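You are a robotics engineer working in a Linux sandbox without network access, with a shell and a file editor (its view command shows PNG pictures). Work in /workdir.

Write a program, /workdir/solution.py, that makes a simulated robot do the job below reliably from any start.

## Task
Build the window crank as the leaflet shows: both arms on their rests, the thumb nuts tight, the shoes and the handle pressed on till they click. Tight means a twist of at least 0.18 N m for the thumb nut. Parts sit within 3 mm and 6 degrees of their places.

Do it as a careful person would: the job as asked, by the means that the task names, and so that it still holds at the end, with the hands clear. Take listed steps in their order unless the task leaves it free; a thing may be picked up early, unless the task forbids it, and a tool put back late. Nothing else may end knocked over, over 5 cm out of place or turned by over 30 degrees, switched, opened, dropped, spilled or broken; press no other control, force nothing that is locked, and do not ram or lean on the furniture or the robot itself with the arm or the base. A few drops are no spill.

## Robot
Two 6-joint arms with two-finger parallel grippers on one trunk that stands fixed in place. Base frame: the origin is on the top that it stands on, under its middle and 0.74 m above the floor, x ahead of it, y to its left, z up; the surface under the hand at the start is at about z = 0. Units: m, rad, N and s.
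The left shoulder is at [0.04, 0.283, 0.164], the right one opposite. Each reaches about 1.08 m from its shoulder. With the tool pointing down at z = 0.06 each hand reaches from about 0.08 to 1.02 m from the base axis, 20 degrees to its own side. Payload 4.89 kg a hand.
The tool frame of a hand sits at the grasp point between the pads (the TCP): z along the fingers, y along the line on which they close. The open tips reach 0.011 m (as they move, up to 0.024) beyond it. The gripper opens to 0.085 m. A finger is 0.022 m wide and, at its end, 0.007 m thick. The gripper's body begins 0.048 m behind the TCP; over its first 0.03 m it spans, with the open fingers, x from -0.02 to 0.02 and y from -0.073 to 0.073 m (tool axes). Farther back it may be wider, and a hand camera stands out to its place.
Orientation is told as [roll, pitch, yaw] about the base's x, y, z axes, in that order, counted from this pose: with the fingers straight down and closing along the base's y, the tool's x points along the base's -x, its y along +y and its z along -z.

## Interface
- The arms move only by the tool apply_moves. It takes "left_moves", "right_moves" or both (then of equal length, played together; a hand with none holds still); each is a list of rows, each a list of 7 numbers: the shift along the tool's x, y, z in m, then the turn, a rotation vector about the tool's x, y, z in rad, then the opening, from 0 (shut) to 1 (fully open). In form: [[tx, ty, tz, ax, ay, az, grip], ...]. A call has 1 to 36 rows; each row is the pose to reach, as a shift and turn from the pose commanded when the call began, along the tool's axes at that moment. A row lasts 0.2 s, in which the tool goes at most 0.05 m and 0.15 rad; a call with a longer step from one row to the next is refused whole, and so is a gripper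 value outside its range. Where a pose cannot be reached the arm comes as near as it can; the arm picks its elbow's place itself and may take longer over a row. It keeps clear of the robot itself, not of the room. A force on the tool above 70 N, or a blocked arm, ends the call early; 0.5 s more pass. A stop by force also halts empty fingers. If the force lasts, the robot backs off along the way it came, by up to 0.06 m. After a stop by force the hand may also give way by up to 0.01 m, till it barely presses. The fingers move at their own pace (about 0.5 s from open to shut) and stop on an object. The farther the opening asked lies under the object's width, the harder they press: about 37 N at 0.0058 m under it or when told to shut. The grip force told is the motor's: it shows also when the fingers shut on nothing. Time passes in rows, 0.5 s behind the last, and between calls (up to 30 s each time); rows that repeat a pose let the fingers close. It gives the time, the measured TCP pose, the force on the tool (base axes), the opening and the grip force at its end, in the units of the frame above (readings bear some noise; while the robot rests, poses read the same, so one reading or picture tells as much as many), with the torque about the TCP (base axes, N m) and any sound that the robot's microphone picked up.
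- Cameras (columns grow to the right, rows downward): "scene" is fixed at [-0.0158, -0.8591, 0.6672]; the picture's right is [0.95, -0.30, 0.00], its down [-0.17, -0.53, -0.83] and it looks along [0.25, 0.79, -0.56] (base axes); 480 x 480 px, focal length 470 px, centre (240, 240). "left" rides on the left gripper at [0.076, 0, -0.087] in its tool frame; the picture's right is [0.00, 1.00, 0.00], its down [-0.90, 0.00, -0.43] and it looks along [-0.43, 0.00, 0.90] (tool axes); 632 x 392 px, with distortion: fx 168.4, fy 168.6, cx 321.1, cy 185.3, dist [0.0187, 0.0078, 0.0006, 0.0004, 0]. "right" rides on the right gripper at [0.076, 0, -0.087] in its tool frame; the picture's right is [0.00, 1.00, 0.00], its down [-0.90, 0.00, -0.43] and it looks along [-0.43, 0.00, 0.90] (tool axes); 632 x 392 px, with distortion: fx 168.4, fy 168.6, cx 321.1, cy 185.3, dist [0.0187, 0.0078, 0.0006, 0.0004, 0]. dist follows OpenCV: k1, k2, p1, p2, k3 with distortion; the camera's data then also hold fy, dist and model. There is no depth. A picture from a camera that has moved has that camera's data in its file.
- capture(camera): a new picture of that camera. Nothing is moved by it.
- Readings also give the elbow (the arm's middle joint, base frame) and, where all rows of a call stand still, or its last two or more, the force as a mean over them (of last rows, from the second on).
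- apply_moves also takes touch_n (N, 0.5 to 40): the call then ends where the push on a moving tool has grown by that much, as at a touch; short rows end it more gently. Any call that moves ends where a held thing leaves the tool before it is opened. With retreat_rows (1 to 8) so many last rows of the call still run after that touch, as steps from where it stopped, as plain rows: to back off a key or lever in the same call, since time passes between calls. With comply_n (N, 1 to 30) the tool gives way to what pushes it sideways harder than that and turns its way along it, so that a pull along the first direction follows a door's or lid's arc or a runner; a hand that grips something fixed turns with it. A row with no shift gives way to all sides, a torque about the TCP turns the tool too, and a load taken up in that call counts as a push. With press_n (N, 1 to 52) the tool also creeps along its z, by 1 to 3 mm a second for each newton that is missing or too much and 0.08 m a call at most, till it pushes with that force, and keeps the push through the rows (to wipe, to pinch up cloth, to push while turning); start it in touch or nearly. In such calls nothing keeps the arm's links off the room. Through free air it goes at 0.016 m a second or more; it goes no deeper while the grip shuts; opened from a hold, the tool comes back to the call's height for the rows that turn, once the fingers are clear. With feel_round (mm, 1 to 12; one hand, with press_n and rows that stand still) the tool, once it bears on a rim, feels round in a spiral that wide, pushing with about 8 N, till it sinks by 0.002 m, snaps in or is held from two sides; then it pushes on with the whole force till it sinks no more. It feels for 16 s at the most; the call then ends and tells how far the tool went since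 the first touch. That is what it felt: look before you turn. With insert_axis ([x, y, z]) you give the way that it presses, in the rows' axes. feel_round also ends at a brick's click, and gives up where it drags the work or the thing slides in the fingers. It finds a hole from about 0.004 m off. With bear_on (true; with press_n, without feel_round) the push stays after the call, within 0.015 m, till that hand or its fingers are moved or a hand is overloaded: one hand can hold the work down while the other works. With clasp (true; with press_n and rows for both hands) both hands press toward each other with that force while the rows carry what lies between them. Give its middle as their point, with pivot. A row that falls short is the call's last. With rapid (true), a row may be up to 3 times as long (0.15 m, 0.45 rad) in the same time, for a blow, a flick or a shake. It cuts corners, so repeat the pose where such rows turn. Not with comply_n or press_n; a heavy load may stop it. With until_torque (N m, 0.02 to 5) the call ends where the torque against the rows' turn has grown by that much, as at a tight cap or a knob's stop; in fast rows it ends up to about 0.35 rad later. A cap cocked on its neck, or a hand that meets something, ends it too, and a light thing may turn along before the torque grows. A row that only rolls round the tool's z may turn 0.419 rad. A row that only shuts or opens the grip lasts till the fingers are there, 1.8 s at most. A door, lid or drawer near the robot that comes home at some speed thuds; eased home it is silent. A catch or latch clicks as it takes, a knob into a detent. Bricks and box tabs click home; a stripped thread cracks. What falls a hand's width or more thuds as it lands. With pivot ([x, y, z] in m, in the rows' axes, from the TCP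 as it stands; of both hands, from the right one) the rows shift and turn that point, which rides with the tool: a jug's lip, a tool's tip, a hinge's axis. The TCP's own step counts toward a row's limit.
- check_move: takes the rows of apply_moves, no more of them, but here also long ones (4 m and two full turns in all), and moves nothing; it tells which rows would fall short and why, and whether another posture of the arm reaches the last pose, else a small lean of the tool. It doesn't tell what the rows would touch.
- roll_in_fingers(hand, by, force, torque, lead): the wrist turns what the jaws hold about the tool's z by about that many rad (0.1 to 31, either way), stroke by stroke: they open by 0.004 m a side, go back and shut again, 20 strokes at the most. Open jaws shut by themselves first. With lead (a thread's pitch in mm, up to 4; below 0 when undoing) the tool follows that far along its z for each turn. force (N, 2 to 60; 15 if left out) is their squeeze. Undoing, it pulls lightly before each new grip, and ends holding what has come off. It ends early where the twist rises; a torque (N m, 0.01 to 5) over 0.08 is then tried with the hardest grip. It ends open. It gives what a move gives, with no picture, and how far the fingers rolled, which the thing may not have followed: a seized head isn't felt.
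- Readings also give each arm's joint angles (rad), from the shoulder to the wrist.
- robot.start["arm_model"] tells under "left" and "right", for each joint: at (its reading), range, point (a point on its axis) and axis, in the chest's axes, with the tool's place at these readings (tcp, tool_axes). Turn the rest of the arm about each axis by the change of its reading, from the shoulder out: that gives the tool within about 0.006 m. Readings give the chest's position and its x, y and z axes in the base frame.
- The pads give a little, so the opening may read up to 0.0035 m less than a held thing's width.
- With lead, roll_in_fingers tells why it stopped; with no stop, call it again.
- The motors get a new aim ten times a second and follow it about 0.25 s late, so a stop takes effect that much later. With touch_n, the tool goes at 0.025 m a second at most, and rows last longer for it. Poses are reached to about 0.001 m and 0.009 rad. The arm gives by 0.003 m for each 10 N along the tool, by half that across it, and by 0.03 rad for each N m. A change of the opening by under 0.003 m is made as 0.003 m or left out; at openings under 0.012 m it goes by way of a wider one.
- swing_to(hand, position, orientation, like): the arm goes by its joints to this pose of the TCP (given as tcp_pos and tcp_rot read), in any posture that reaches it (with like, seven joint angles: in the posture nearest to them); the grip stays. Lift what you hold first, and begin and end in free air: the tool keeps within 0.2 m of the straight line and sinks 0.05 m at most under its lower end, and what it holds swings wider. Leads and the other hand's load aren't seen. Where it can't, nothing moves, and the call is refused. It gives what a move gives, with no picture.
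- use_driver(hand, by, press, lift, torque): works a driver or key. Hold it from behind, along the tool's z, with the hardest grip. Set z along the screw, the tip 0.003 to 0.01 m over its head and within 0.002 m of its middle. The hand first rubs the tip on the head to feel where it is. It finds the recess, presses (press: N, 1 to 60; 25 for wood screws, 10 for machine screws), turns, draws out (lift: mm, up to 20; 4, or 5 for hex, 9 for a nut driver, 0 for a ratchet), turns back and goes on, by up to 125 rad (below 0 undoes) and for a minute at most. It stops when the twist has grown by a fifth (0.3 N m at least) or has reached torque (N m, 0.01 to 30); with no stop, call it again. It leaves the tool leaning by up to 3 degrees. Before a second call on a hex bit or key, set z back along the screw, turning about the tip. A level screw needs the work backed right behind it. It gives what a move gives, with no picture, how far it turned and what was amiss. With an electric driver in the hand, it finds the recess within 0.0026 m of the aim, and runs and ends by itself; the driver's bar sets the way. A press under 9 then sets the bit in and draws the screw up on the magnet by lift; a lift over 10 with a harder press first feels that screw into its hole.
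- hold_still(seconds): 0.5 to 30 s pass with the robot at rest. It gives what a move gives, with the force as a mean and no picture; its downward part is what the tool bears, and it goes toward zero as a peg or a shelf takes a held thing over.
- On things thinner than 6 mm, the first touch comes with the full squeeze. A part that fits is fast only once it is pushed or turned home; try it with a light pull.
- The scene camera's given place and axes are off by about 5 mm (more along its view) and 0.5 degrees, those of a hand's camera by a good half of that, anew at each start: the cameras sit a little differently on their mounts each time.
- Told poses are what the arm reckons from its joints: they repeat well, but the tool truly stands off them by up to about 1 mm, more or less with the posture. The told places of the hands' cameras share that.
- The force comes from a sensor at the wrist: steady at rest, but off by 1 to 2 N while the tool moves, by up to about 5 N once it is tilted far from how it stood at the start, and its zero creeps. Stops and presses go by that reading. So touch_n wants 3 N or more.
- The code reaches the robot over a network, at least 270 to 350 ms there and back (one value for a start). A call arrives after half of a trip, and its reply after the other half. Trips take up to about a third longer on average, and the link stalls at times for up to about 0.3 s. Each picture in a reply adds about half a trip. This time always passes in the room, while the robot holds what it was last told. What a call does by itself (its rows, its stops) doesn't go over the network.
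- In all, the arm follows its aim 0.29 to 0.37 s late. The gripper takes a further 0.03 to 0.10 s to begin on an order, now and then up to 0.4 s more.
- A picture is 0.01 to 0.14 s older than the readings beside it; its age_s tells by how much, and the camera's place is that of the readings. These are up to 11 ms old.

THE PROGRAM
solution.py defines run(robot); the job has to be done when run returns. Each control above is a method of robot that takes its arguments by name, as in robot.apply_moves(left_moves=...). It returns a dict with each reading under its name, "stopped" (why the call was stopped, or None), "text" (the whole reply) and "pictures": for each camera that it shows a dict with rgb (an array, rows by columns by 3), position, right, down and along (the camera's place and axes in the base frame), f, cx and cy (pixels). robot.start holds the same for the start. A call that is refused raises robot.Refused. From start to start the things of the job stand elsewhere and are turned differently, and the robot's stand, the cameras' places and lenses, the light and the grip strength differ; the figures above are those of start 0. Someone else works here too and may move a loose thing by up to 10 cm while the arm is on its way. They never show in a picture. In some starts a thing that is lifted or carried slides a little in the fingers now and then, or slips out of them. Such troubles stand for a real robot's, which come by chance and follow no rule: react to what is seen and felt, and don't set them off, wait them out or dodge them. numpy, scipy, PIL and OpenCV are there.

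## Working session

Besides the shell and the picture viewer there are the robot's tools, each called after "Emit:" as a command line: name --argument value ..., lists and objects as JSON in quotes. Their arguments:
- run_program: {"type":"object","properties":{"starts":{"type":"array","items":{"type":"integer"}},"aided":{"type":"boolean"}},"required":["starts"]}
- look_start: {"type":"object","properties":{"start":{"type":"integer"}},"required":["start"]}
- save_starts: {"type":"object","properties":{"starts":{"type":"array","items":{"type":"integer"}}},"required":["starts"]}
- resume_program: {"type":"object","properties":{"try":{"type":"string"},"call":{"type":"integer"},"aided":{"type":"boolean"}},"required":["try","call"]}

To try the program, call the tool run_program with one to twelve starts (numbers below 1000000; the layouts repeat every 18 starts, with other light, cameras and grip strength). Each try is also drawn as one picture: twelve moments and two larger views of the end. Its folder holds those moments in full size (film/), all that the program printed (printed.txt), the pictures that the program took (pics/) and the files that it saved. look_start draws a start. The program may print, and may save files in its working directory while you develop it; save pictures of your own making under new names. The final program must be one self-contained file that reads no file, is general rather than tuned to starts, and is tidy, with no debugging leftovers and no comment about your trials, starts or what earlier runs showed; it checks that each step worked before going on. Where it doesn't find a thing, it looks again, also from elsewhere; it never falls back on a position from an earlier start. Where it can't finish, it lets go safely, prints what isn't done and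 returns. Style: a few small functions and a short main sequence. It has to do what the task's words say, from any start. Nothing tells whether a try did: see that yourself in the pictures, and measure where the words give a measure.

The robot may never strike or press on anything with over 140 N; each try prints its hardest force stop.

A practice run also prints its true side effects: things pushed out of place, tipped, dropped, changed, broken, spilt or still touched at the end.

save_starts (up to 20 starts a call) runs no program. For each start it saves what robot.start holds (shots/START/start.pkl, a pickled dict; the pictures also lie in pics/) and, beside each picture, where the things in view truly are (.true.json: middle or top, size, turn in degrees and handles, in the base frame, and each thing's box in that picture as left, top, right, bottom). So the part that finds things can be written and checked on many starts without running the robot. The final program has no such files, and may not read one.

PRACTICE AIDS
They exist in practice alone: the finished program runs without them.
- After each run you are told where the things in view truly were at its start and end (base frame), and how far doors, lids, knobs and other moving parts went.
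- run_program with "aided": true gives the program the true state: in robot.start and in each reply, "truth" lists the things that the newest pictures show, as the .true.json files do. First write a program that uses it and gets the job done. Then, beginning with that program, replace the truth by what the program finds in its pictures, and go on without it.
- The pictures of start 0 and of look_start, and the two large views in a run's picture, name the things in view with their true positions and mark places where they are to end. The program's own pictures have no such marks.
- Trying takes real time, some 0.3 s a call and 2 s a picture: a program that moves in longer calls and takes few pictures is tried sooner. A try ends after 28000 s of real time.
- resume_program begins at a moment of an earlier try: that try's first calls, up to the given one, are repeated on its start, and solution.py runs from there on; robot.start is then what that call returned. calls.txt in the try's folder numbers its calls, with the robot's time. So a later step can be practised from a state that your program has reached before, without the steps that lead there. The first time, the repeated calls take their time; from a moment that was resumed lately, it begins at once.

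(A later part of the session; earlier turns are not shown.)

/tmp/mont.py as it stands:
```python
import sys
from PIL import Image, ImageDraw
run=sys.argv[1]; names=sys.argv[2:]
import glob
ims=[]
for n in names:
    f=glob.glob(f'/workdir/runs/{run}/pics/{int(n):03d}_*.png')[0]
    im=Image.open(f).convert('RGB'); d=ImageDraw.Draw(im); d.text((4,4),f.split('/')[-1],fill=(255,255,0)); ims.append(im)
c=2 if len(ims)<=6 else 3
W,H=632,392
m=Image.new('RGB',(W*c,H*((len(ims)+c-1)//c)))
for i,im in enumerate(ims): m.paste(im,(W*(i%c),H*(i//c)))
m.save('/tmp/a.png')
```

View /workdir/runs/070_start214/film.png

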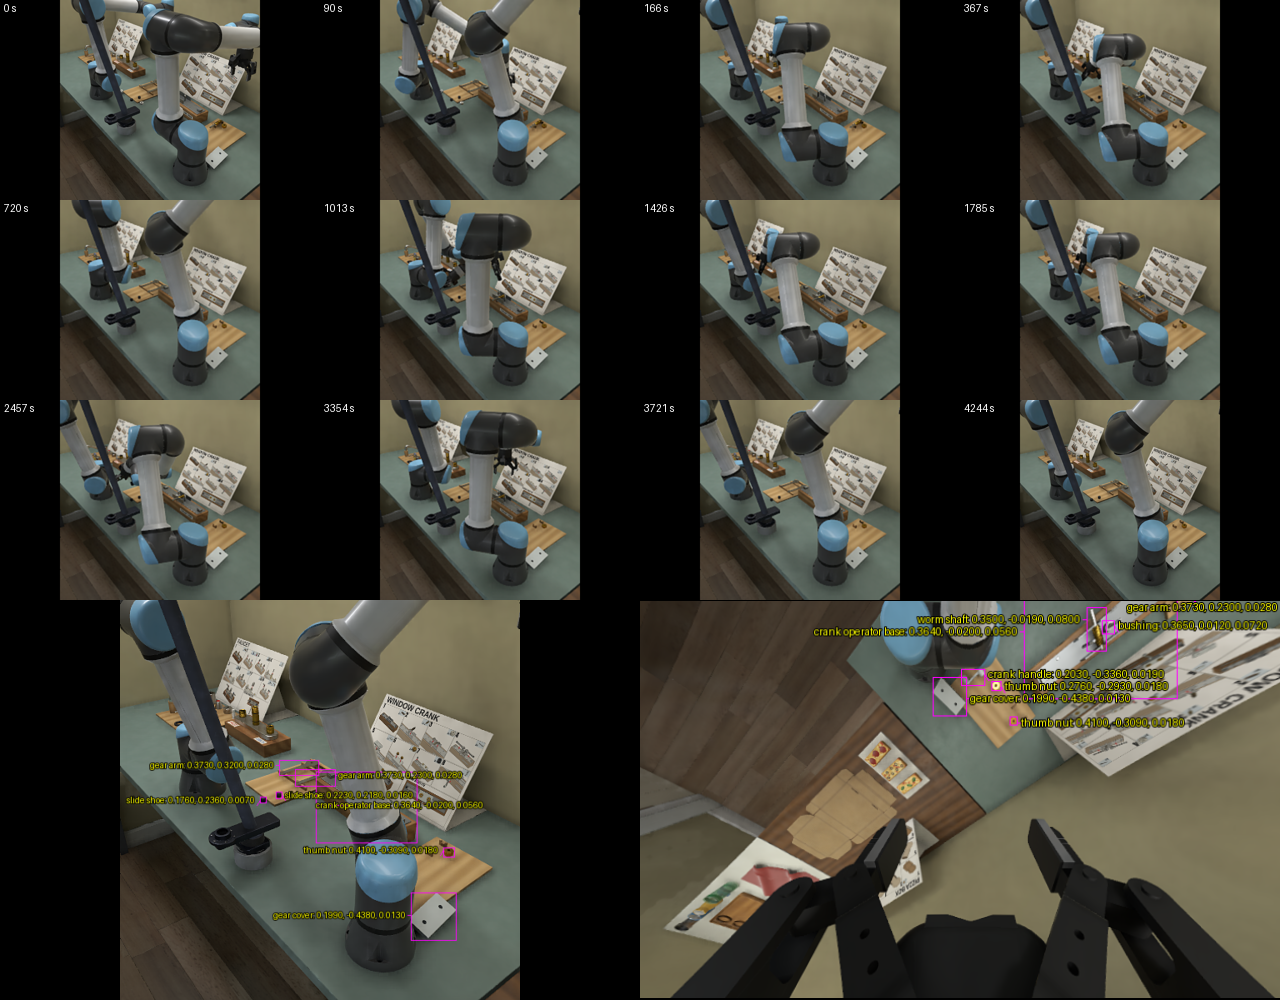

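View /workdir/runs/070_start219/film.png

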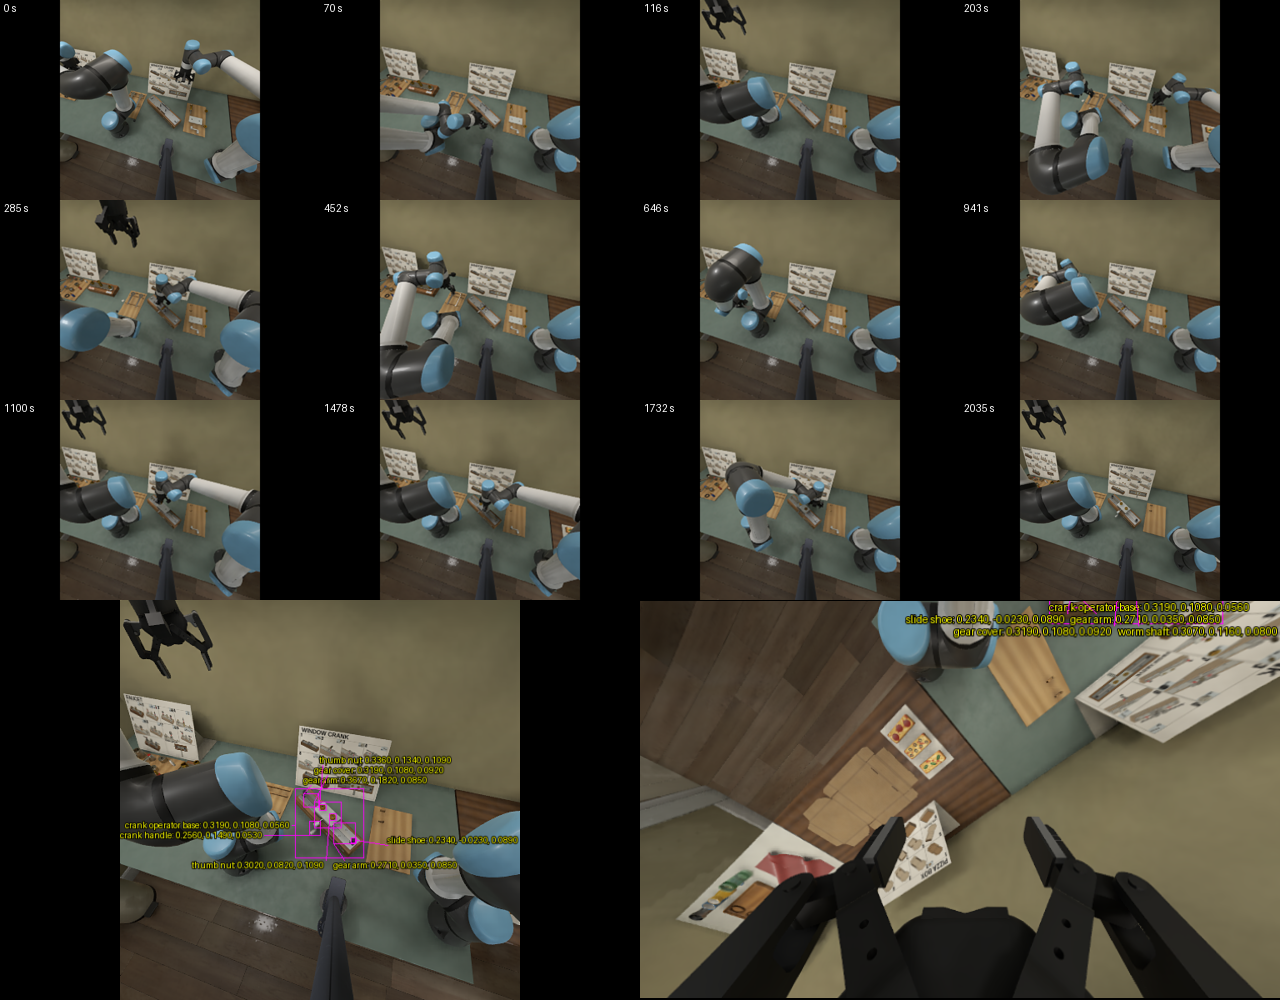

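```bash
cd /workdir; python3 /tmp/mont.py 070_start219 833 836 839 842; cp /tmp/a.png /tmp/b.png; ls runs/070_start214/pics/*.png | xargs -n1 basename | tr '\n' ' ' | cut -c1-2500; echo; grep -v check_move runs/070_start214/calls.txt | awk '{printf "%s:%s:%s ", $1,$2,substr($4,1,5)}' | cut -c1-5000
```

```text
000_left.png 000_right.png 000_scene.png 008_left.png 012_left.png 015_left.png 021_right.png 025_right.png 028_right.png 036_right.png 040_left.png 044_left.png 048_left.png 055_left.png 063_right.png 067_right.png 070_right.png 074_right.png 078_right.png 084_right.png 091_left.png 096_left.png 1002_right.png 1005_right.png 100_left.png 1013_right.png 1016_right.png 1027_right.png 1036_left.png 1039_left.png 103_left.png 1053_left.png 1056_left.png 1063_right.png 1068_right.png 1079_right.png 107_left.png 1092_left.png 1095_left.png 1098_left.png 1121_left.png 1126_left.png 112_left.png 1130_left.png 1133_left.png 1169_left.png 116_left.png 1174_left.png 1177_left.png 121_left.png 1246_right.png 1249_right.png 1253_left.png 1256_left.png 1263_right.png 1266_right.png 1273_right.png 1276_right.png 1280_right.png 1283_right.png 1286_right.png 1289_right.png 1292_right.png 1309_right.png 1312_right.png 1316_left.png 1319_left.png 1324_right.png 1327_right.png 132_left.png 1332_right.png 1335_right.png 1338_right.png 1342_right.png 1345_right.png 1351_left.png 1356_left.png 1359_left.png 1362_left.png 1366_left.png 1369_left.png 136_left.png 1373_left.png 1376_left.png 1380_left.png 1383_left.png 1386_left.png 1399_right.png 1402_right.png 1407_right.png 140_left.png 1410_right.png 1415_right.png 1418_right.png 1421_right.png 1424_right.png 1427_right.png 1435_left.png 1440_left.png 1443_left.png 1446_left.png 1449_left.png 1452_left.png 1455_left.png 1458_left.png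 1461_left.png 1464_left.png 1467_left.png 1472_left.png 1475_left.png 1478_left.png 147_right.png 1481_left.png 1484_left.png 1489_left.png 1492_left.png 1495_left.png 1498_left.png 1501_left.png 1506_left.png 1509_left.png 1512_left.png 1515_left.png 1518_left.png 151_right.png 1521_left.png 1524_left.png 1527_left.png 1530_left.png 1536_right.png 1541_right.png 1544_right.png 1547_right.png 1550_left.png 1554_left.png 155_right.png 1560_right.png 1563_right.png 1568_right.png 1571_right.png 1574_right.png 1577_right.png 1580_right.png 1584_right.png 1587_right.png 166_right.png 176_right.png 180_right.png 183_right.png 205_right.png 210_right.png 220_left.png 223_left.png 230_left.png 233_left.png 427_left.png 430_left.png 433_left.png 437_left.png 440_left.png 443_left.png 446_left.png 452_right.png 456_right.png 461_right.png 464_right.png 468_left.png 471_left.png 485_left.png 488_left.png 491_left.png 494_left.png 497_left.png 500_left.png 504_left.png 510_right.png 513_right.png 528_left.pn

1:1.4:apply 2:2.5:apply 3:4.0:apply 4:5.2:apply 6:8.0:apply 7:8.3:captu 9:11.8:apply 10:12.1:captu 12:15.5:apply 13:15.8:captu 15:19.7:apply 17:22.9:apply 18:23.2:captu 20:26.6:apply 21:26.9:captu 23:30.4:apply 24:30.7:captu 26:34.3:apply 28:57.9:apply 29:58.2:captu 31:64.8:apply 32:65.1:captu 34:71.2:apply 35:71.5:captu 37:76.4:apply 38:76.7:captu 40:82.9:apply 42:89.6:apply 43:89.9:captu 45:110.1:apply 47:116.0:apply 48:116.3:captu 50:122.4:apply 51:122.7:captu 53:127.6:apply 54:127.9:captu 56:134.8:apply 57:135.1:captu 59:150.8:apply 60:151.1:captu 62:154.2:apply 64:156.7:apply 65:157.0:captu 67:173.8:apply 69:180.7:apply 70:181.0:captu 72:183.9:apply 74:186.4:apply 75:186.7:captu 77:195.2:apply 78:195.6:captu 80:201.8:apply 81:202.1:captu 83:210.4:apply 84:210.7:captu 85:217.2:apply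 87:220.2:apply 88:220.6:captu 89:221.9:apply 90:224.2:apply 91:225.5:apply 92:225.9:captu 93:227.6:apply 95:231.4:apply 96:231.8:captu 97:233.9:apply 98:235.0:apply 99:236.2:apply 100:237.3:apply 101:238.4:apply 102:242.1:apply 103:244.2:apply 104:245.6:apply 105:247.1:apply 106:247.4:captu 108:252.0:apply 109:253.5:apply 110:253.8:captu 112:259.7:apply 113:260.0:captu 114:264.1:apply 116:270.7:apply 118:277.4:apply 119:277.7:captu 120:279.0:apply 121:281.4:apply 122:282.7:apply 123:283.0:captu 124:284.7:apply 126:288.8:apply 127:289.1:captu 128:290.6:apply 129:291.7:apply 130:292.9:apply 131:294.0:apply 132:295.1:apply 133:298.9:apply 134:302.4:apply 135:303.7:apply 136:305.3:apply 137:305.6:captu 139:312.7:apply 141:315.9:apply 143:324.7:apply 144:327.0:apply 145:328.6:apply 146:328.9:captu 148:332.7:apply 149:333.0:captu 151:337.2:apply 152:337.5:captu 153:366.8:apply 156:369.6:apply 159:378.8:apply 160:381.6:apply 161:384.2:apply 164:387.5:apply 167:390.3:apply 168:394.3:apply 170:403.0:apply 171:406.4:apply 172:406.7:captu 173:408.0:apply 174:410.3:apply 175:411.6:apply 176:411.9:captu 177:413.3:apply 178:414.6:apply 179:415.9:apply 181:424.7:apply 182:426.4:apply 184:431.1:apply 185:431.4:captu 187:439.1:apply 188:439.4:captu 190:444.4:apply 192:453.1:apply 193:457.2:apply 194:457.5:captu 196:462.0:apply 197:462.3:captu 198:486.1:apply 201:489.2:apply 204:492.1:apply 207:497.7:apply 208:502.0:apply 211:506.0:apply 214:509.3:apply 217:511.6:apply 218:516.0:apply 221:519.1:apply 224:523.1:apply 227:525.3:apply 228:536.4:apply 230:539.6:apply 233:542.8:apply 236:546.8:apply 237:550.5:apply 240:554.0:apply 243:557.0:apply 246:561.0:apply 247:564.9:apply 249:567.7:apply 252:570.7:apply 255:574.6:apply 256:578.9:apply 258:582.4:apply 259:586.9:apply 261:588.8:apply 262:593.8:apply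 265:597.2:apply 268:600.2:apply 271:602.5:apply 272:607.1:apply 275:610.7:apply 278:613.8:apply 281:617.8:apply 282:631.9:apply 284:633.8:apply 285:638.3:apply 287:641.8:apply 288:646.0:apply 290:649.2:apply 293:652.7:apply 296:655.2:apply 297:659.8:apply 300:663.4:apply 303:666.5:apply 306:670.6:apply 307:675.7:apply 310:679.9:apply 313:683.2:apply 316:685.5:apply 317:690.0:apply 319:692.8:apply 320:699.0:apply 322:700.9:apply 323:707.5:apply 325:709.4:apply 326:719.6:apply 328:721.5:apply 329:727.1:apply 331:729.0:apply 332:740.6:apply 335:743.9:apply 338:746.9:apply 341:749.2:apply 342:754.2:apply 344:757.3:apply 347:760.4:apply 350:764.4:apply 351:769.2:apply 354:772.8:apply 357:776.0:apply 360:780.0:apply 361:787.1:apply 364:791.3:apply 367:794.8:apply 370:797.2:apply 371:816.0:apply 373:821.6:apply 374:824.8:apply 375:828.7:apply 376:829.8:apply 377:831.1:apply 379:837.0:apply 380:838.7:apply 381:839.0:captu 383:846.0:apply 384:846.3:captu 386:849.9:apply 387:850.2:captu 389:861.2:apply 390:861.5:captu 392:865.9:apply 393:866.2:captu 395:871.7:apply 396:872.0:captu 398:885.8:apply 399:886.1:captu 401:894.3:apply 403:902.1:apply 404:903.7:apply 405:904.0:captu 407:911.5:apply 408:911.8:captu 409:943.0:apply 410:944.6:apply 412:949.2:apply 413:949.5:captu 415:957.0:apply 416:957.3:captu 418:966.6:apply 419:966.9:captu 421:971.0:apply 422:971.3:captu 423:1003.0:apply 425:1010.4:apply 426:1013.4:apply 427:1017.3:apply 428:1018.4:apply 429:1019.8:apply 431:1025.7:apply 433:1031.4:apply 434:1033.1:apply 435:1033.5:captu 437:1040.1:apply 438:1040.4:captu 440:1043.9:apply 441:1044.2:captu 443:1054.6:apply 444:1054.9:captu 446:1059.3:apply 447:1059.6:captu 449:1065.1:apply 450:1065.4:captu 452:1079.0:apply 453:1079.3:captu 455:1087.8:apply 457:1096.5:apply 458:1098.8:apply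 459:1099.1:captu 461:1106.9:apply 462:1107.3:captu 463:1139.1:apply 465:1148.2:apply 466:1150.7:apply 468:1156.3:apply 469:1159.4:apply 470:1163.4:apply 471:1164.5:apply 472:1165.8:apply 474:1171.6:apply 475:1173.4:apply 476:1173.7:captu 478:1180.4:apply 479:1180.7:captu 481:1184.2:apply 482:1184.5:captu 484:1195.0:apply 485:1195.3:captu 487:1199.7:apply 488:1200.0:captu 490:1207.3:apply 491:1207.6:captu 493:1222.1:apply 494:1222.5:captu 496:1231.0:apply 498:1239.7:apply 499:1242.0:apply 500:1242.3:captu 502:1249.9:apply 503:1250.2:captu 504:1281.9:apply 506:1290.9:apply 507:1293.3:
```

View /tmp/b.png

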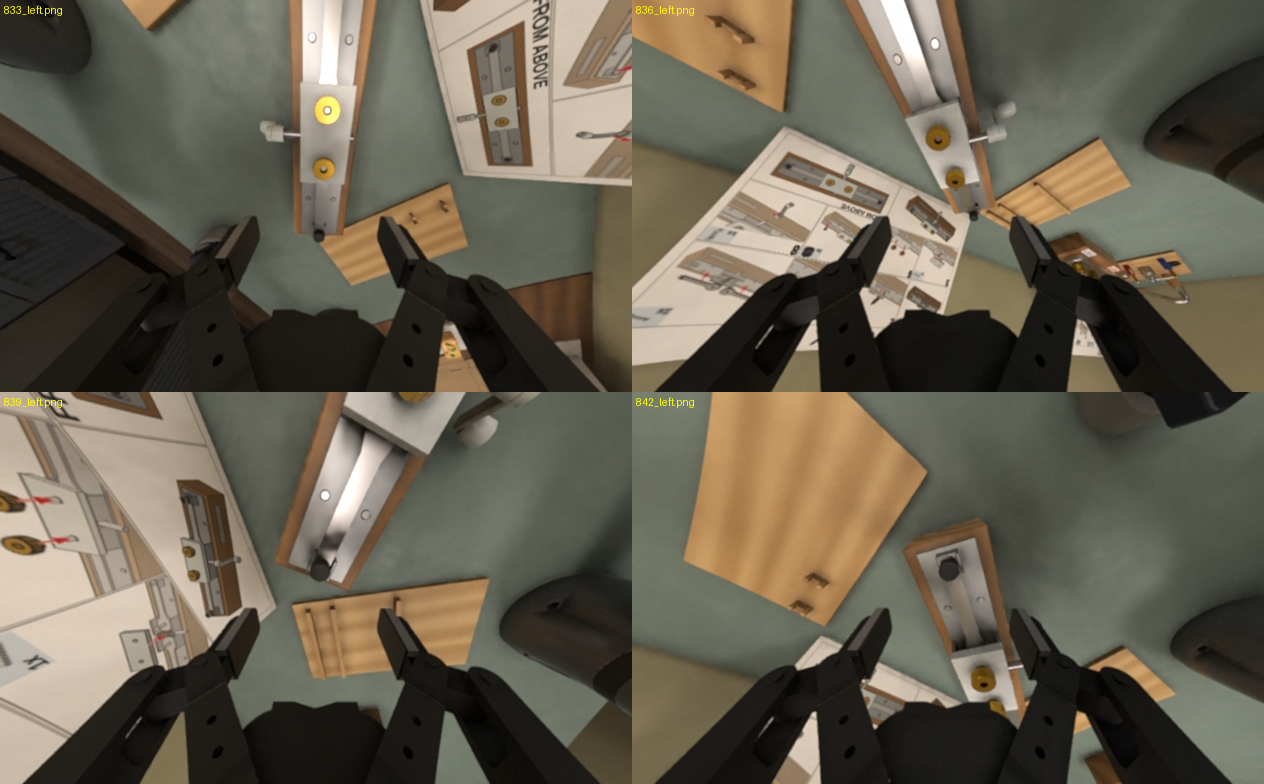

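```bash
cd /workdir; python3 /tmp/mont.py 070_start214 044 048 147 151 155 166 176 180 183 205 210 220; cat src/80_handling.py
```

```text
# ---------------------------------------------------------------- taking and putting down

Grip = collections.namedtuple("Grip", "cost tool width lie")  # tool: in the part's frame; lie: the part in its goal's
Goal = collections.namedtuple("Goal", "cost pose approach", defaults=[0.025 * Z])  # approach: whence the part comes
Plan = collections.namedtuple("Plan", "hand grip goal")
SPINS = range(0, 360, 15)
# A hold, in mm: the part's width between the pads and the ends of the line along which they touch it. Then the turns
# about the part's z and y axes at which they can.
Hold = collections.namedtuple("Hold", "width a b spins rolls", defaults=[(0,)])
HOLDS = {"worm": Hold(9.4, (0, -38, 0), (0, -64, 0), (90, 270)),
         "arm": Hold(16.2, (36, 0, 3.6), (66, 0, 3.6), (0, 180)),
         "cover": Hold(58.3, (-54, 0, 14), (54, 0, 14), (0, 180)),
         "handle": Hold(6.1, (13, -18.25, 0), (35, -18.25, 0), (0, 180)),
         "bushing": Hold(21.5, (0, 0, -6), (0, 0, 6), SPINS),
         "shoe": Hold(17.8, (0, 0, -7), (0, 0, 6.5), SPINS),
         "nut": Hold(25.6, (0, 0, -5), (0, 0, 5), SPINS)}
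# These are good only for moving a part aside.
OTHER_HOLDS = {"handle": [Hold(18.7, (0, 0, 0), (0, -13, 0), (90, 270), (0, -45, 45, 90)),
                          Hold(18.9, (53, -28, 0), (53, -43, 0), (90, 270), (0, -45, 45, 90))],
               "arm": [Hold(16.2, (66, 0, 2), (130, 0, 2), (0, 180))],
               "cover": [Hold(58.3, (-54, 0, 10), (54, 0, 10), (0, 180))],
               "worm": [Hold(15.6, (0, -24, 0), (0, 24, 0), (90, 270))]}
# What it costs to let a part go at a tilt: it falls upright from a small one, and a round one also rests on its side.
TILT_COSTS = collections.defaultdict(lambda: ((0, 15, 30, 45, 75, 90, 180), (0, 0.5, 1.5, 6, 14, 30, 40)), {
    "bushing": ((0, 35, 55, 90, 125, 145, 180), (0, 1.2, 11, 8, 11, 1.2, 0)),
    "handle": ((0, 15, 30, 150, 165, 180), (0, 0.5, 9, 9, 0.5, 0)),
    "shoe": ((0, 30, 50, 90, 105, 180), (0, 1.2, 11, 8, 16, 16)),
    "nut": ((0, 15, 35, 90, 105, 180), (0, 1.2, 11, 8, 16, 16))})


@functools.cache
def grips(kind, hold, leans, slides):
    """Ways to grip the kind from above, leaning and off its middle by so much (degrees, mm), at several depths.
    Those cost less that have more of the line of touch well on the pads, and the part's origin on the camera's side."""
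    width, a, b, spins, rolls = hold
    line, found = np.linspace(a, b, 41) * MM, []
    for lean, slide, depth in itertools.product(leans, slides, (7, 5, 3.5, 2, 0, -2)):
        place = turn(lean * DEG * Y) @ DOWN @ shift(slide * MM, 0, depth * MM - tip_reach(width * MM))
        for spin, roll in itertools.product(spins, rolls):
            tool = shift(line[20]) @ turn(roll * DEG * Y) @ turn(spin * DEG * Z) @ place
            if kind not in ROUND or spin == 0:
                x, _, z = carry(inv(tool), line).T
                inside = np.minimum(0.011 - np.abs(x), tip_reach(width * MM) - z) / MM
                touch = np.clip(inside / 3, 0, 1).mean() * np.linalg.norm(line[-1] - line[0]) / MM
                room = SHAPES[kind].clearance(inv(tool), finger_points(width * MM + PLAY)).min() / MM
            if inside.max() > 1.8 and touch > 1.8 and room > 3:
                cost = 6 / touch - depth / 20 + abs(slide) / (10 if kind in ROUND else 25) + abs(lean) / 150
                unseen = kind not in ROUND and inv(tool)[0, 3] < -0.01
                found.append(Grip(cost + 1.5 * unseen, tool, width * MM, np.eye(4)))
    return found


def building_grips(kind):
    leans = {"nut": (0,), "shoe": (0, -15, 15), "handle": (0, 180, -15, 15, -165, 165)}.get(kind, (0, -15, 15, -30, 30))
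    slides = {"nut": (0,), "cover": (0, -12, 12, -24, 24), "arm": (0, -3, 3), "handle": (0,)}.get(kind, (0, -4, 4))
    return grips(kind, HOLDS[kind], leans, slides)


@functools.cache
def turning_grips(kind):
    """The grips with which a part may be moved to a free place, each with the best way to lay it down there."""
    leans = tuple(range(-60, 61, 15) if kind == "worm" else range(-180, 180, 15))
    slides = (0, -4, 4, -7, 7, -9, 9) if kind in (*ROUND, "handle") else tuple(range(-48, 49, 8))
    slants = np.arange(-75, 76, 15)
    puts = np.array([turn(slant * DEG * Y) @ DOWN for slant in slants])
    ups, found = puts[:, 2, :3].T, []
    body = (HAND_BALLS[:, :3] @ ups - HAND_BALLS[:, 3:]).min(0) - 8 * MM
    holds = [HOLDS[kind], *OTHER_HOLDS.get(kind, ())]
    for grip in (grip for hold in holds for grip in grips(kind, hold, leans, slides)):
        lows = (carry(inv(grip.tool), SHAPES[kind].skin) @ ups).min(0)
        drops = np.maximum(0.5 * MM, lows - np.minimum((finger_points(grip.width) @ ups).min(0) - 2 * MM, body))
        tilts = np.arccos(np.clip(grip.tool[2, :3] @ ups, -1, 1)) / DEG
        costs = np.interp(tilts, *TILT_COSTS[kind]) + (slants / 35) ** 2 + drops / (10 * MM)
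        best = costs.argmin()
        lie = shift((drops - lows)[best] * Z) @ puts[best] @ inv(grip.tool)
        lie = shift(-carry(lie, middle_of(kind)) * [1, 1, 0]) @ lie
        found.append(grip._replace(cost=grip.cost + costs[best], lie=lie))
    return found


def fits(cell, hand, part, T, width, approach=0 * Z):
    """Whether the hand can come to T along its fingers and by the approach, work them there and rise."""
    poses, gaps = [T, shift(approach) @ T, T @ shift(0, 0, -0.035), T], (width, min(width + cell.play, FULL))
    return cell.reaches(hand, poses, 1.2 * MM, gaps=gaps, but=[part])


def delivers(cell, hand, part, grip, goal):
    return fits(cell, hand, part, goal.pose @ grip.lie @ grip.tool, grip.width, goal.approach)


def plan(cell, part, grips, goals):
    """The best hand and grip with which the part can be taken where it lies and brought to one of the goals."""
    options, misses = [], 0
    for grip in grips:
        T = part.pose @ grip.tool
        if abs(T[2, 1]) < 0.42 and T[2, 2] < -0.45 and carry(T, finger_points(grip.width))[:, 2].min() > MM:
            cost = grip.cost + 3 * abs(T[2, 1]) + 0.3 * cell.dice.random()
            options += [(cost + hand.strain(T), hand, grip) for hand in cell.hands]
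    for cost, hand, grip in sorted(options, key=lambda option: option[0]):
        if cost < np.inf and misses < 40 and fits(cell, hand, part, part.pose @ grip.tool, grip.width):
            costs = [goal.cost + hand.strain(goal.pose @ grip.lie @ grip.tool) for goal in goals]
            for k in np.argsort(costs)[:min(150, np.isfinite(costs).sum())]:
                if delivers(cell, hand, part, grip, goals[k]):
                    return Plan(hand, grip, goals[k].pose @ grip.lie)
            misses += 1
    return None


def refit(cell, thing, view, leeway, start=None, axes=np.eye(3), reaches=(4, 2.5, 1.5, 1.5)):
    """The thing's pose as the view shows it, and how well the view bears that out."""
    views = [view.among(cell.besides(thing))]
    T = fit(thing.shape, thing.pose if start is None else start, views, leeway, reaches, axes)
    found = support(thing.shape, T, views)
    return T, found.sum() / max(len(found), 10)


def check_hold(cell, hand, view):
    """Notes how the load lies in the fingers now: it may have slid along the pads, and tipped between them."""
    part, views, tip = hand.load, [view.among(cell.besides(hand.load))], hand.pose @ shift(0, 0, 0.02)
    small = part.kind in ROUND
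    slides = np.outer(range(-6, 7, 2), (0.8, 0.6)) if small else itertools.product((0, -3, 3, -6, 6), (0, -3, 3))
    starts = [tip @ shift(x * MM, 0, z * MM) @ turn(pitch * DEG * Y) @ inv(tip) @ part.pose
              for (x, z), pitch in itertools.product(slides, [0] if small else (0, -4, 4, -8, 8, -13, 13))]

    def merit(T):
        moved = difference(inv(tip) @ T @ inv(part.pose) @ tip, np.eye(4))
        return evidence(part.shape, T, views) - np.linalg.norm(moved[:3]) / MM - 0.3 * np.linalg.norm(moved[3:]) / DEG

    leeway = (0.25, 0.3, 0.25, 0.2, 1, 0.2) if small else (1, 0.5, 1, 0.5, 1.5, 0.5)
    for reaches, kept in (((3,), 8), ((2.5, 1.5, 1.5), 1)):
        starts = sorted((fit(part.shape, T, views, leeway, reaches, tip[:3, :3]) for T in starts), key=merit)[-kept:]
    hand.carry_as(starts[0])


def back_out(hand, way=0.03):
    hand.glide(hand.aim @ shift(0, 0, -way), 0.015)


def pick(cell, part, hand, grip):
    hand.set_gap(grip.width + cell.play)
    T = part.pose @ grip.tool
    cell.travel(hand, T @ shift(0, 0, -0.035), [T, *way_out(T)])
    part.misses += 1
    part.pose, sureness = refit(cell, part, cell.look(hand), (2.5, 2.5, 0.4, 0.1, 0.1, 2))
    if sureness < 0.15:
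        raise Trouble(f"the {part.kind} is no longer where it was")
    T = part.pose @ grip.tool
    hand.glide(T @ shift(0, 0, -0.02))
    hand.glide(T, 3 * MM, touch_n=5)
    if distance(hand.pose, T) < 2.5 * MM:
        if part.kind == "arm" and carry(T, finger_points(grip.width))[:, 2].min() > lowest(part.shape, part.pose):
            hand.glide(shift(-0.004 * Z) @ T, MM, touch_n=4)  # an arm is so thin that the tips must reach its support
        hand.set_gap(0)
    if hand.gap or not -4.5 * MM < hand.opening - grip.width < 2 * MM:
        hand.set_gap(max(hand.opening, grip.width) + cell.play)
        back_out(hand)
        cell.bar(hand, T)
        raise Trouble(f"the fingers did not close on the {part.kind}")
    hand.load, hand.source, part.width, part.misses = part, part.pose, grip.width, 0
    hand.carry_as(refit(cell, part, cell.look(hand), (2, 1.5, 0.1, 0.4, 0.4, 1.5), axes=hand.pose[:3, :3])[0])
    cell.drive(hand, straight(hand.aim, way_out(hand.aim)[0], 0.01))


def space(cell, part, points):
    """How far the points are from the clutter and from all things but the part."""
    gaps = [thing.shape.clearance(thing.pose, points).min() for thing in cell.besides(part)]
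    return min(cell.clutter_gaps[ground_index(points)].min(), *gaps)


def free_spots(cell, part, hands):
    """Other places of bare table that one of the hands reaches with ease, as goals. Near and roomy ones cost less."""
    spots, radius = [], np.linalg.norm(part.shape.skin - middle_of(part.kind), axis=1).max()
    for x, y in itertools.product(np.arange(0.16, 0.5, 0.03), np.arange(-0.57, 0.58, 0.03) + cell.base.pose[1, 3]):
        room, far = space(cell, part, np.array([[x, y, 0.008]])) - radius, np.linalg.norm([x, y, 0] - part.middle)
        in_reach = any(hand.strain(upright([x, y, 0.25])) < np.inf for hand in hands)
        cramped = any(np.linalg.norm([x, y, 0] - foot.middle) < 0.29 for foot in cell.all("foot"))
        if room > 0.015 and far > 0.045 and in_reach and not cramped:
            spots.append((3 * far + 40 * max(0, 0.05 - room) + 12 * max(0, 0.22 - x) + 0.1 * cell.dice.random(), x, y))
    return [Goal(cost, shift(x, y, 0) @ turn(yaw * DEG * Z))
            for cost, x, y in sorted(spots)[:40] for yaw in range(0, 360, 30)]


def put_down(cell, hand, goal):
    T = goal @ inv(hand.hold)
    cell.travel(hand, shift(0.025 * Z) @ T, [T])
    hand.glide(T, 2.5 * MM, touch_n=5)
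    tilted_arm = hand.load.kind == "arm" and goal[2, 2] < 0.9  # its gear has to pass between the fingers
    hand.let_go(0.04 if tilted_arm else 8 * MM)
    back_out(hand)


def put_back(cell, hand):
    """Takes the load off the work and lays it down: a small part in the open, where it shows best, and any other
    where it came from."""
    part = hand.load
    if distance(part.pose, hand.source) < 0.01:
        hand.let_go()
        return back_out(hand)
    way = -cell.base.pose[:3, 1] if part.kind == "handle" else Z
    cell.drive(hand, straight(hand.aim, shift(0.045 * way) @ hand.aim, 0.01))
    check_hold(cell, hand, cell.look(hand))
    lie = shift(*-carry(hand.source, middle_of(part.kind))[:2], 2 * MM - lowest(part.shape, hand.source)) @ hand.source
    spots, source = [spot.pose @ lie for spot in free_spots(cell, part, [hand])], [shift(MM * Z) @ hand.source]
    goals = spots + source if part.kind in ROUND else source + spots
    fitting = (goal for goal in goals if fits(cell, hand, part, goal @ inv(hand.hold), part.width))
    for goal in itertools.islice(fitting, 5):
        with contextlib.suppress(NoWay):
            return put_down(cell, hand, goal)
    raise NoWay(f"there is no place to lay the {part.kind} down")


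def stands_ready(cell, part):
    """Whether a part lies flat and right side up, so that it can be built in as it is gripped."""
    skin = carry(shift(MM * Z) @ part.pose, part.shape.skin)
    leans_on_board = any(board.shape.clearance(board.pose, skin).min() < 0.6 * MM for board in cell.all("board"))
    return tilt_of(part) < 1 * DEG and not part.fallen and not (leans_on_board and part.kind in ROUND)


def take(cell, part, grips, goals):
    """Picks the part up by the best plan for which there is a way. Returns that plan, if there is one."""
    for _ in range(10):
        way = plan(cell, part, grips, goals)
        with contextlib.suppress(NoWay):
            if way:
                pick(cell, part, way.hand, way.grip)
            return way
    return None


def slides(cell, part):
    """Ways by which the part can slide, first those that soon end in the open and lay it right side up."""
    skin, found = carry(shift(2 * MM * Z) @ part.pose, part.shape.skin), []
    touching = np.min([thing.shape.clearance(thing.pose, skin) for thing in cell.besides(part)], axis=0) == 0
    skin = skin if touching.all() else skin[~touching]
    for way in map(heading, rotvec(cell.base.pose)[2] + np.arange(0, 360, 5) * DEG):
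        rooms = ((far, space(cell, part, skin + far * way)) for far in np.arange(0.02, 0.33, 0.02))
        costs = [(far - 10 * min(room, 0.045) + 0.08 * way @ part.pose[:3, 2], far * way)
                 for far, room in itertools.takewhile(lambda pair: pair[1] > 0, rooms)]
        found += sorted(costs, key=lambda pair: pair[0])[:1]
    return [way for _, way in sorted(found, key=lambda pair: pair[0])]


def pushes(cell, part):
    """Tool poses with the back of a shut finger behind the part, each with the way that it is to go."""
    floor = max(lowest(part.shape, part.pose), 0) + 2 * MM
    for way in slides(cell, part):
        for aim in [part.middle, *cell.dice.choice(carry(part.pose, part.shape.skin), 8)]:
            line = aim - np.outer(np.arange(0.2, 0, -2 * MM), unit(way))
            start = line[np.argmax(part.shape.clearance(part.pose, line) < 0.02)] * [1, 1, 0] + floor * Z
            for lean, side in itertools.product(np.array([0, 20, -20, 35, -35, 58, -58]) * DEG, (1, -1)):
                tip = frame(start + 0.011 * abs(np.sin(lean)) * Z, -Z, side * np.cross(way, Z)) @ turn(lean * Y)
                if space(cell, part, carry(tip @ shift(0, 0, -tip_reach(0)), finger_points(0.0))) > MM:
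                    yield tip @ shift(0, 0, -tip_reach(0)), way + 0.012 * unit(way)


def shove(cell, part):
    """Pushes a part that cannot be gripped into the open."""
    for (T, way), hand in itertools.product(itertools.islice(pushes(cell, part), 900), cell.hands):
        rows = straight(T, shift(way) @ T, 0.02)
        if cell.reaches(hand, [T], MM, gaps=[0.0]) and cell.reaches(hand, rows, MM, gaps=[0.0], but=[part]):
            hand.set_gap(0)
            cell.travel(hand, T @ shift(0, 0, -0.03), [T, rows[-1]])
            if hand.glide(T, 3 * MM, touch_n=5):
                hand.glide(shift(2 * MM * Z) @ hand.pose)
            hand.glide(shift(way) @ hand.aim, 5 * MM, touch_n=7)
            part.pose, part.fallen = shift((hand.pose - T)[:3, 3] * [1, 1, 0]) @ part.pose, True
            hand.glide(shift(-0.005 * unit(way)) @ hand.aim)
            return back_out(hand)
    raise Trouble(f"the {part.kind} lies where no hand can take it")


def move_aside(cell, part, hands):
    """Lays the part on a free place for one of the hands, as upright as can be. If it is out of reach otherwise, the
    fingers open less wide and the arms come nearer to the robot itself."""
    berth = cell.berth
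    try:
        for cell.berth, cell.play in itertools.product(BERTHS[BERTHS <= berth], (PLAY, 4 * MM)):
            way = take(cell, part, turning_grips(part.kind), free_spots(cell, part, hands))
            if way:
                return put_down(cell, way.hand, way.goal)
    finally:
        cell.berth, cell.play = berth, PLAY
    if not clears_up(cell, part):
        shove(cell, part)


def builders(cell, part, goals):
    """The hands that could bring the part to one of the goals if it lay in the open; a ready one keeps its side up."""
    ready = stands_ready(cell, part)
    grips = [grip for grip in building_grips(part.kind) if not ready or (part.pose @ grip.tool)[2, 2] < 0]
    pairs = sorted(itertools.product(grips, goals), key=lambda _: cell.dice.random())[:300]
    hands = [hand for hand in cell.hands if any(delivers(cell, hand, part, *pair) for pair in pairs)]
    if not hands:
        raise NoWay(f"no hand can bring the {part.kind} to its seat")
    return hands


def fetch(cell, kind, goals):
    """Picks up a part of the kind for one of the goals, after standing it up or moving it if need be."""
    near = goals[0].pose[:3, 3]
    for _ in range(6):
        part = locate(cell, kind, near)
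        if kind == "bushing" and part.pose[2, 2] < 0:
            part.pose = part.pose @ turn(np.pi * X)
        way = stands_ready(cell, part) and take(cell, part, building_grips(kind), goals)
        if way:
            return way
        move_aside(cell, part, builders(cell, part, goals))
        near = part.middle
    raise Trouble(f"the {kind} could not be stood up")
```

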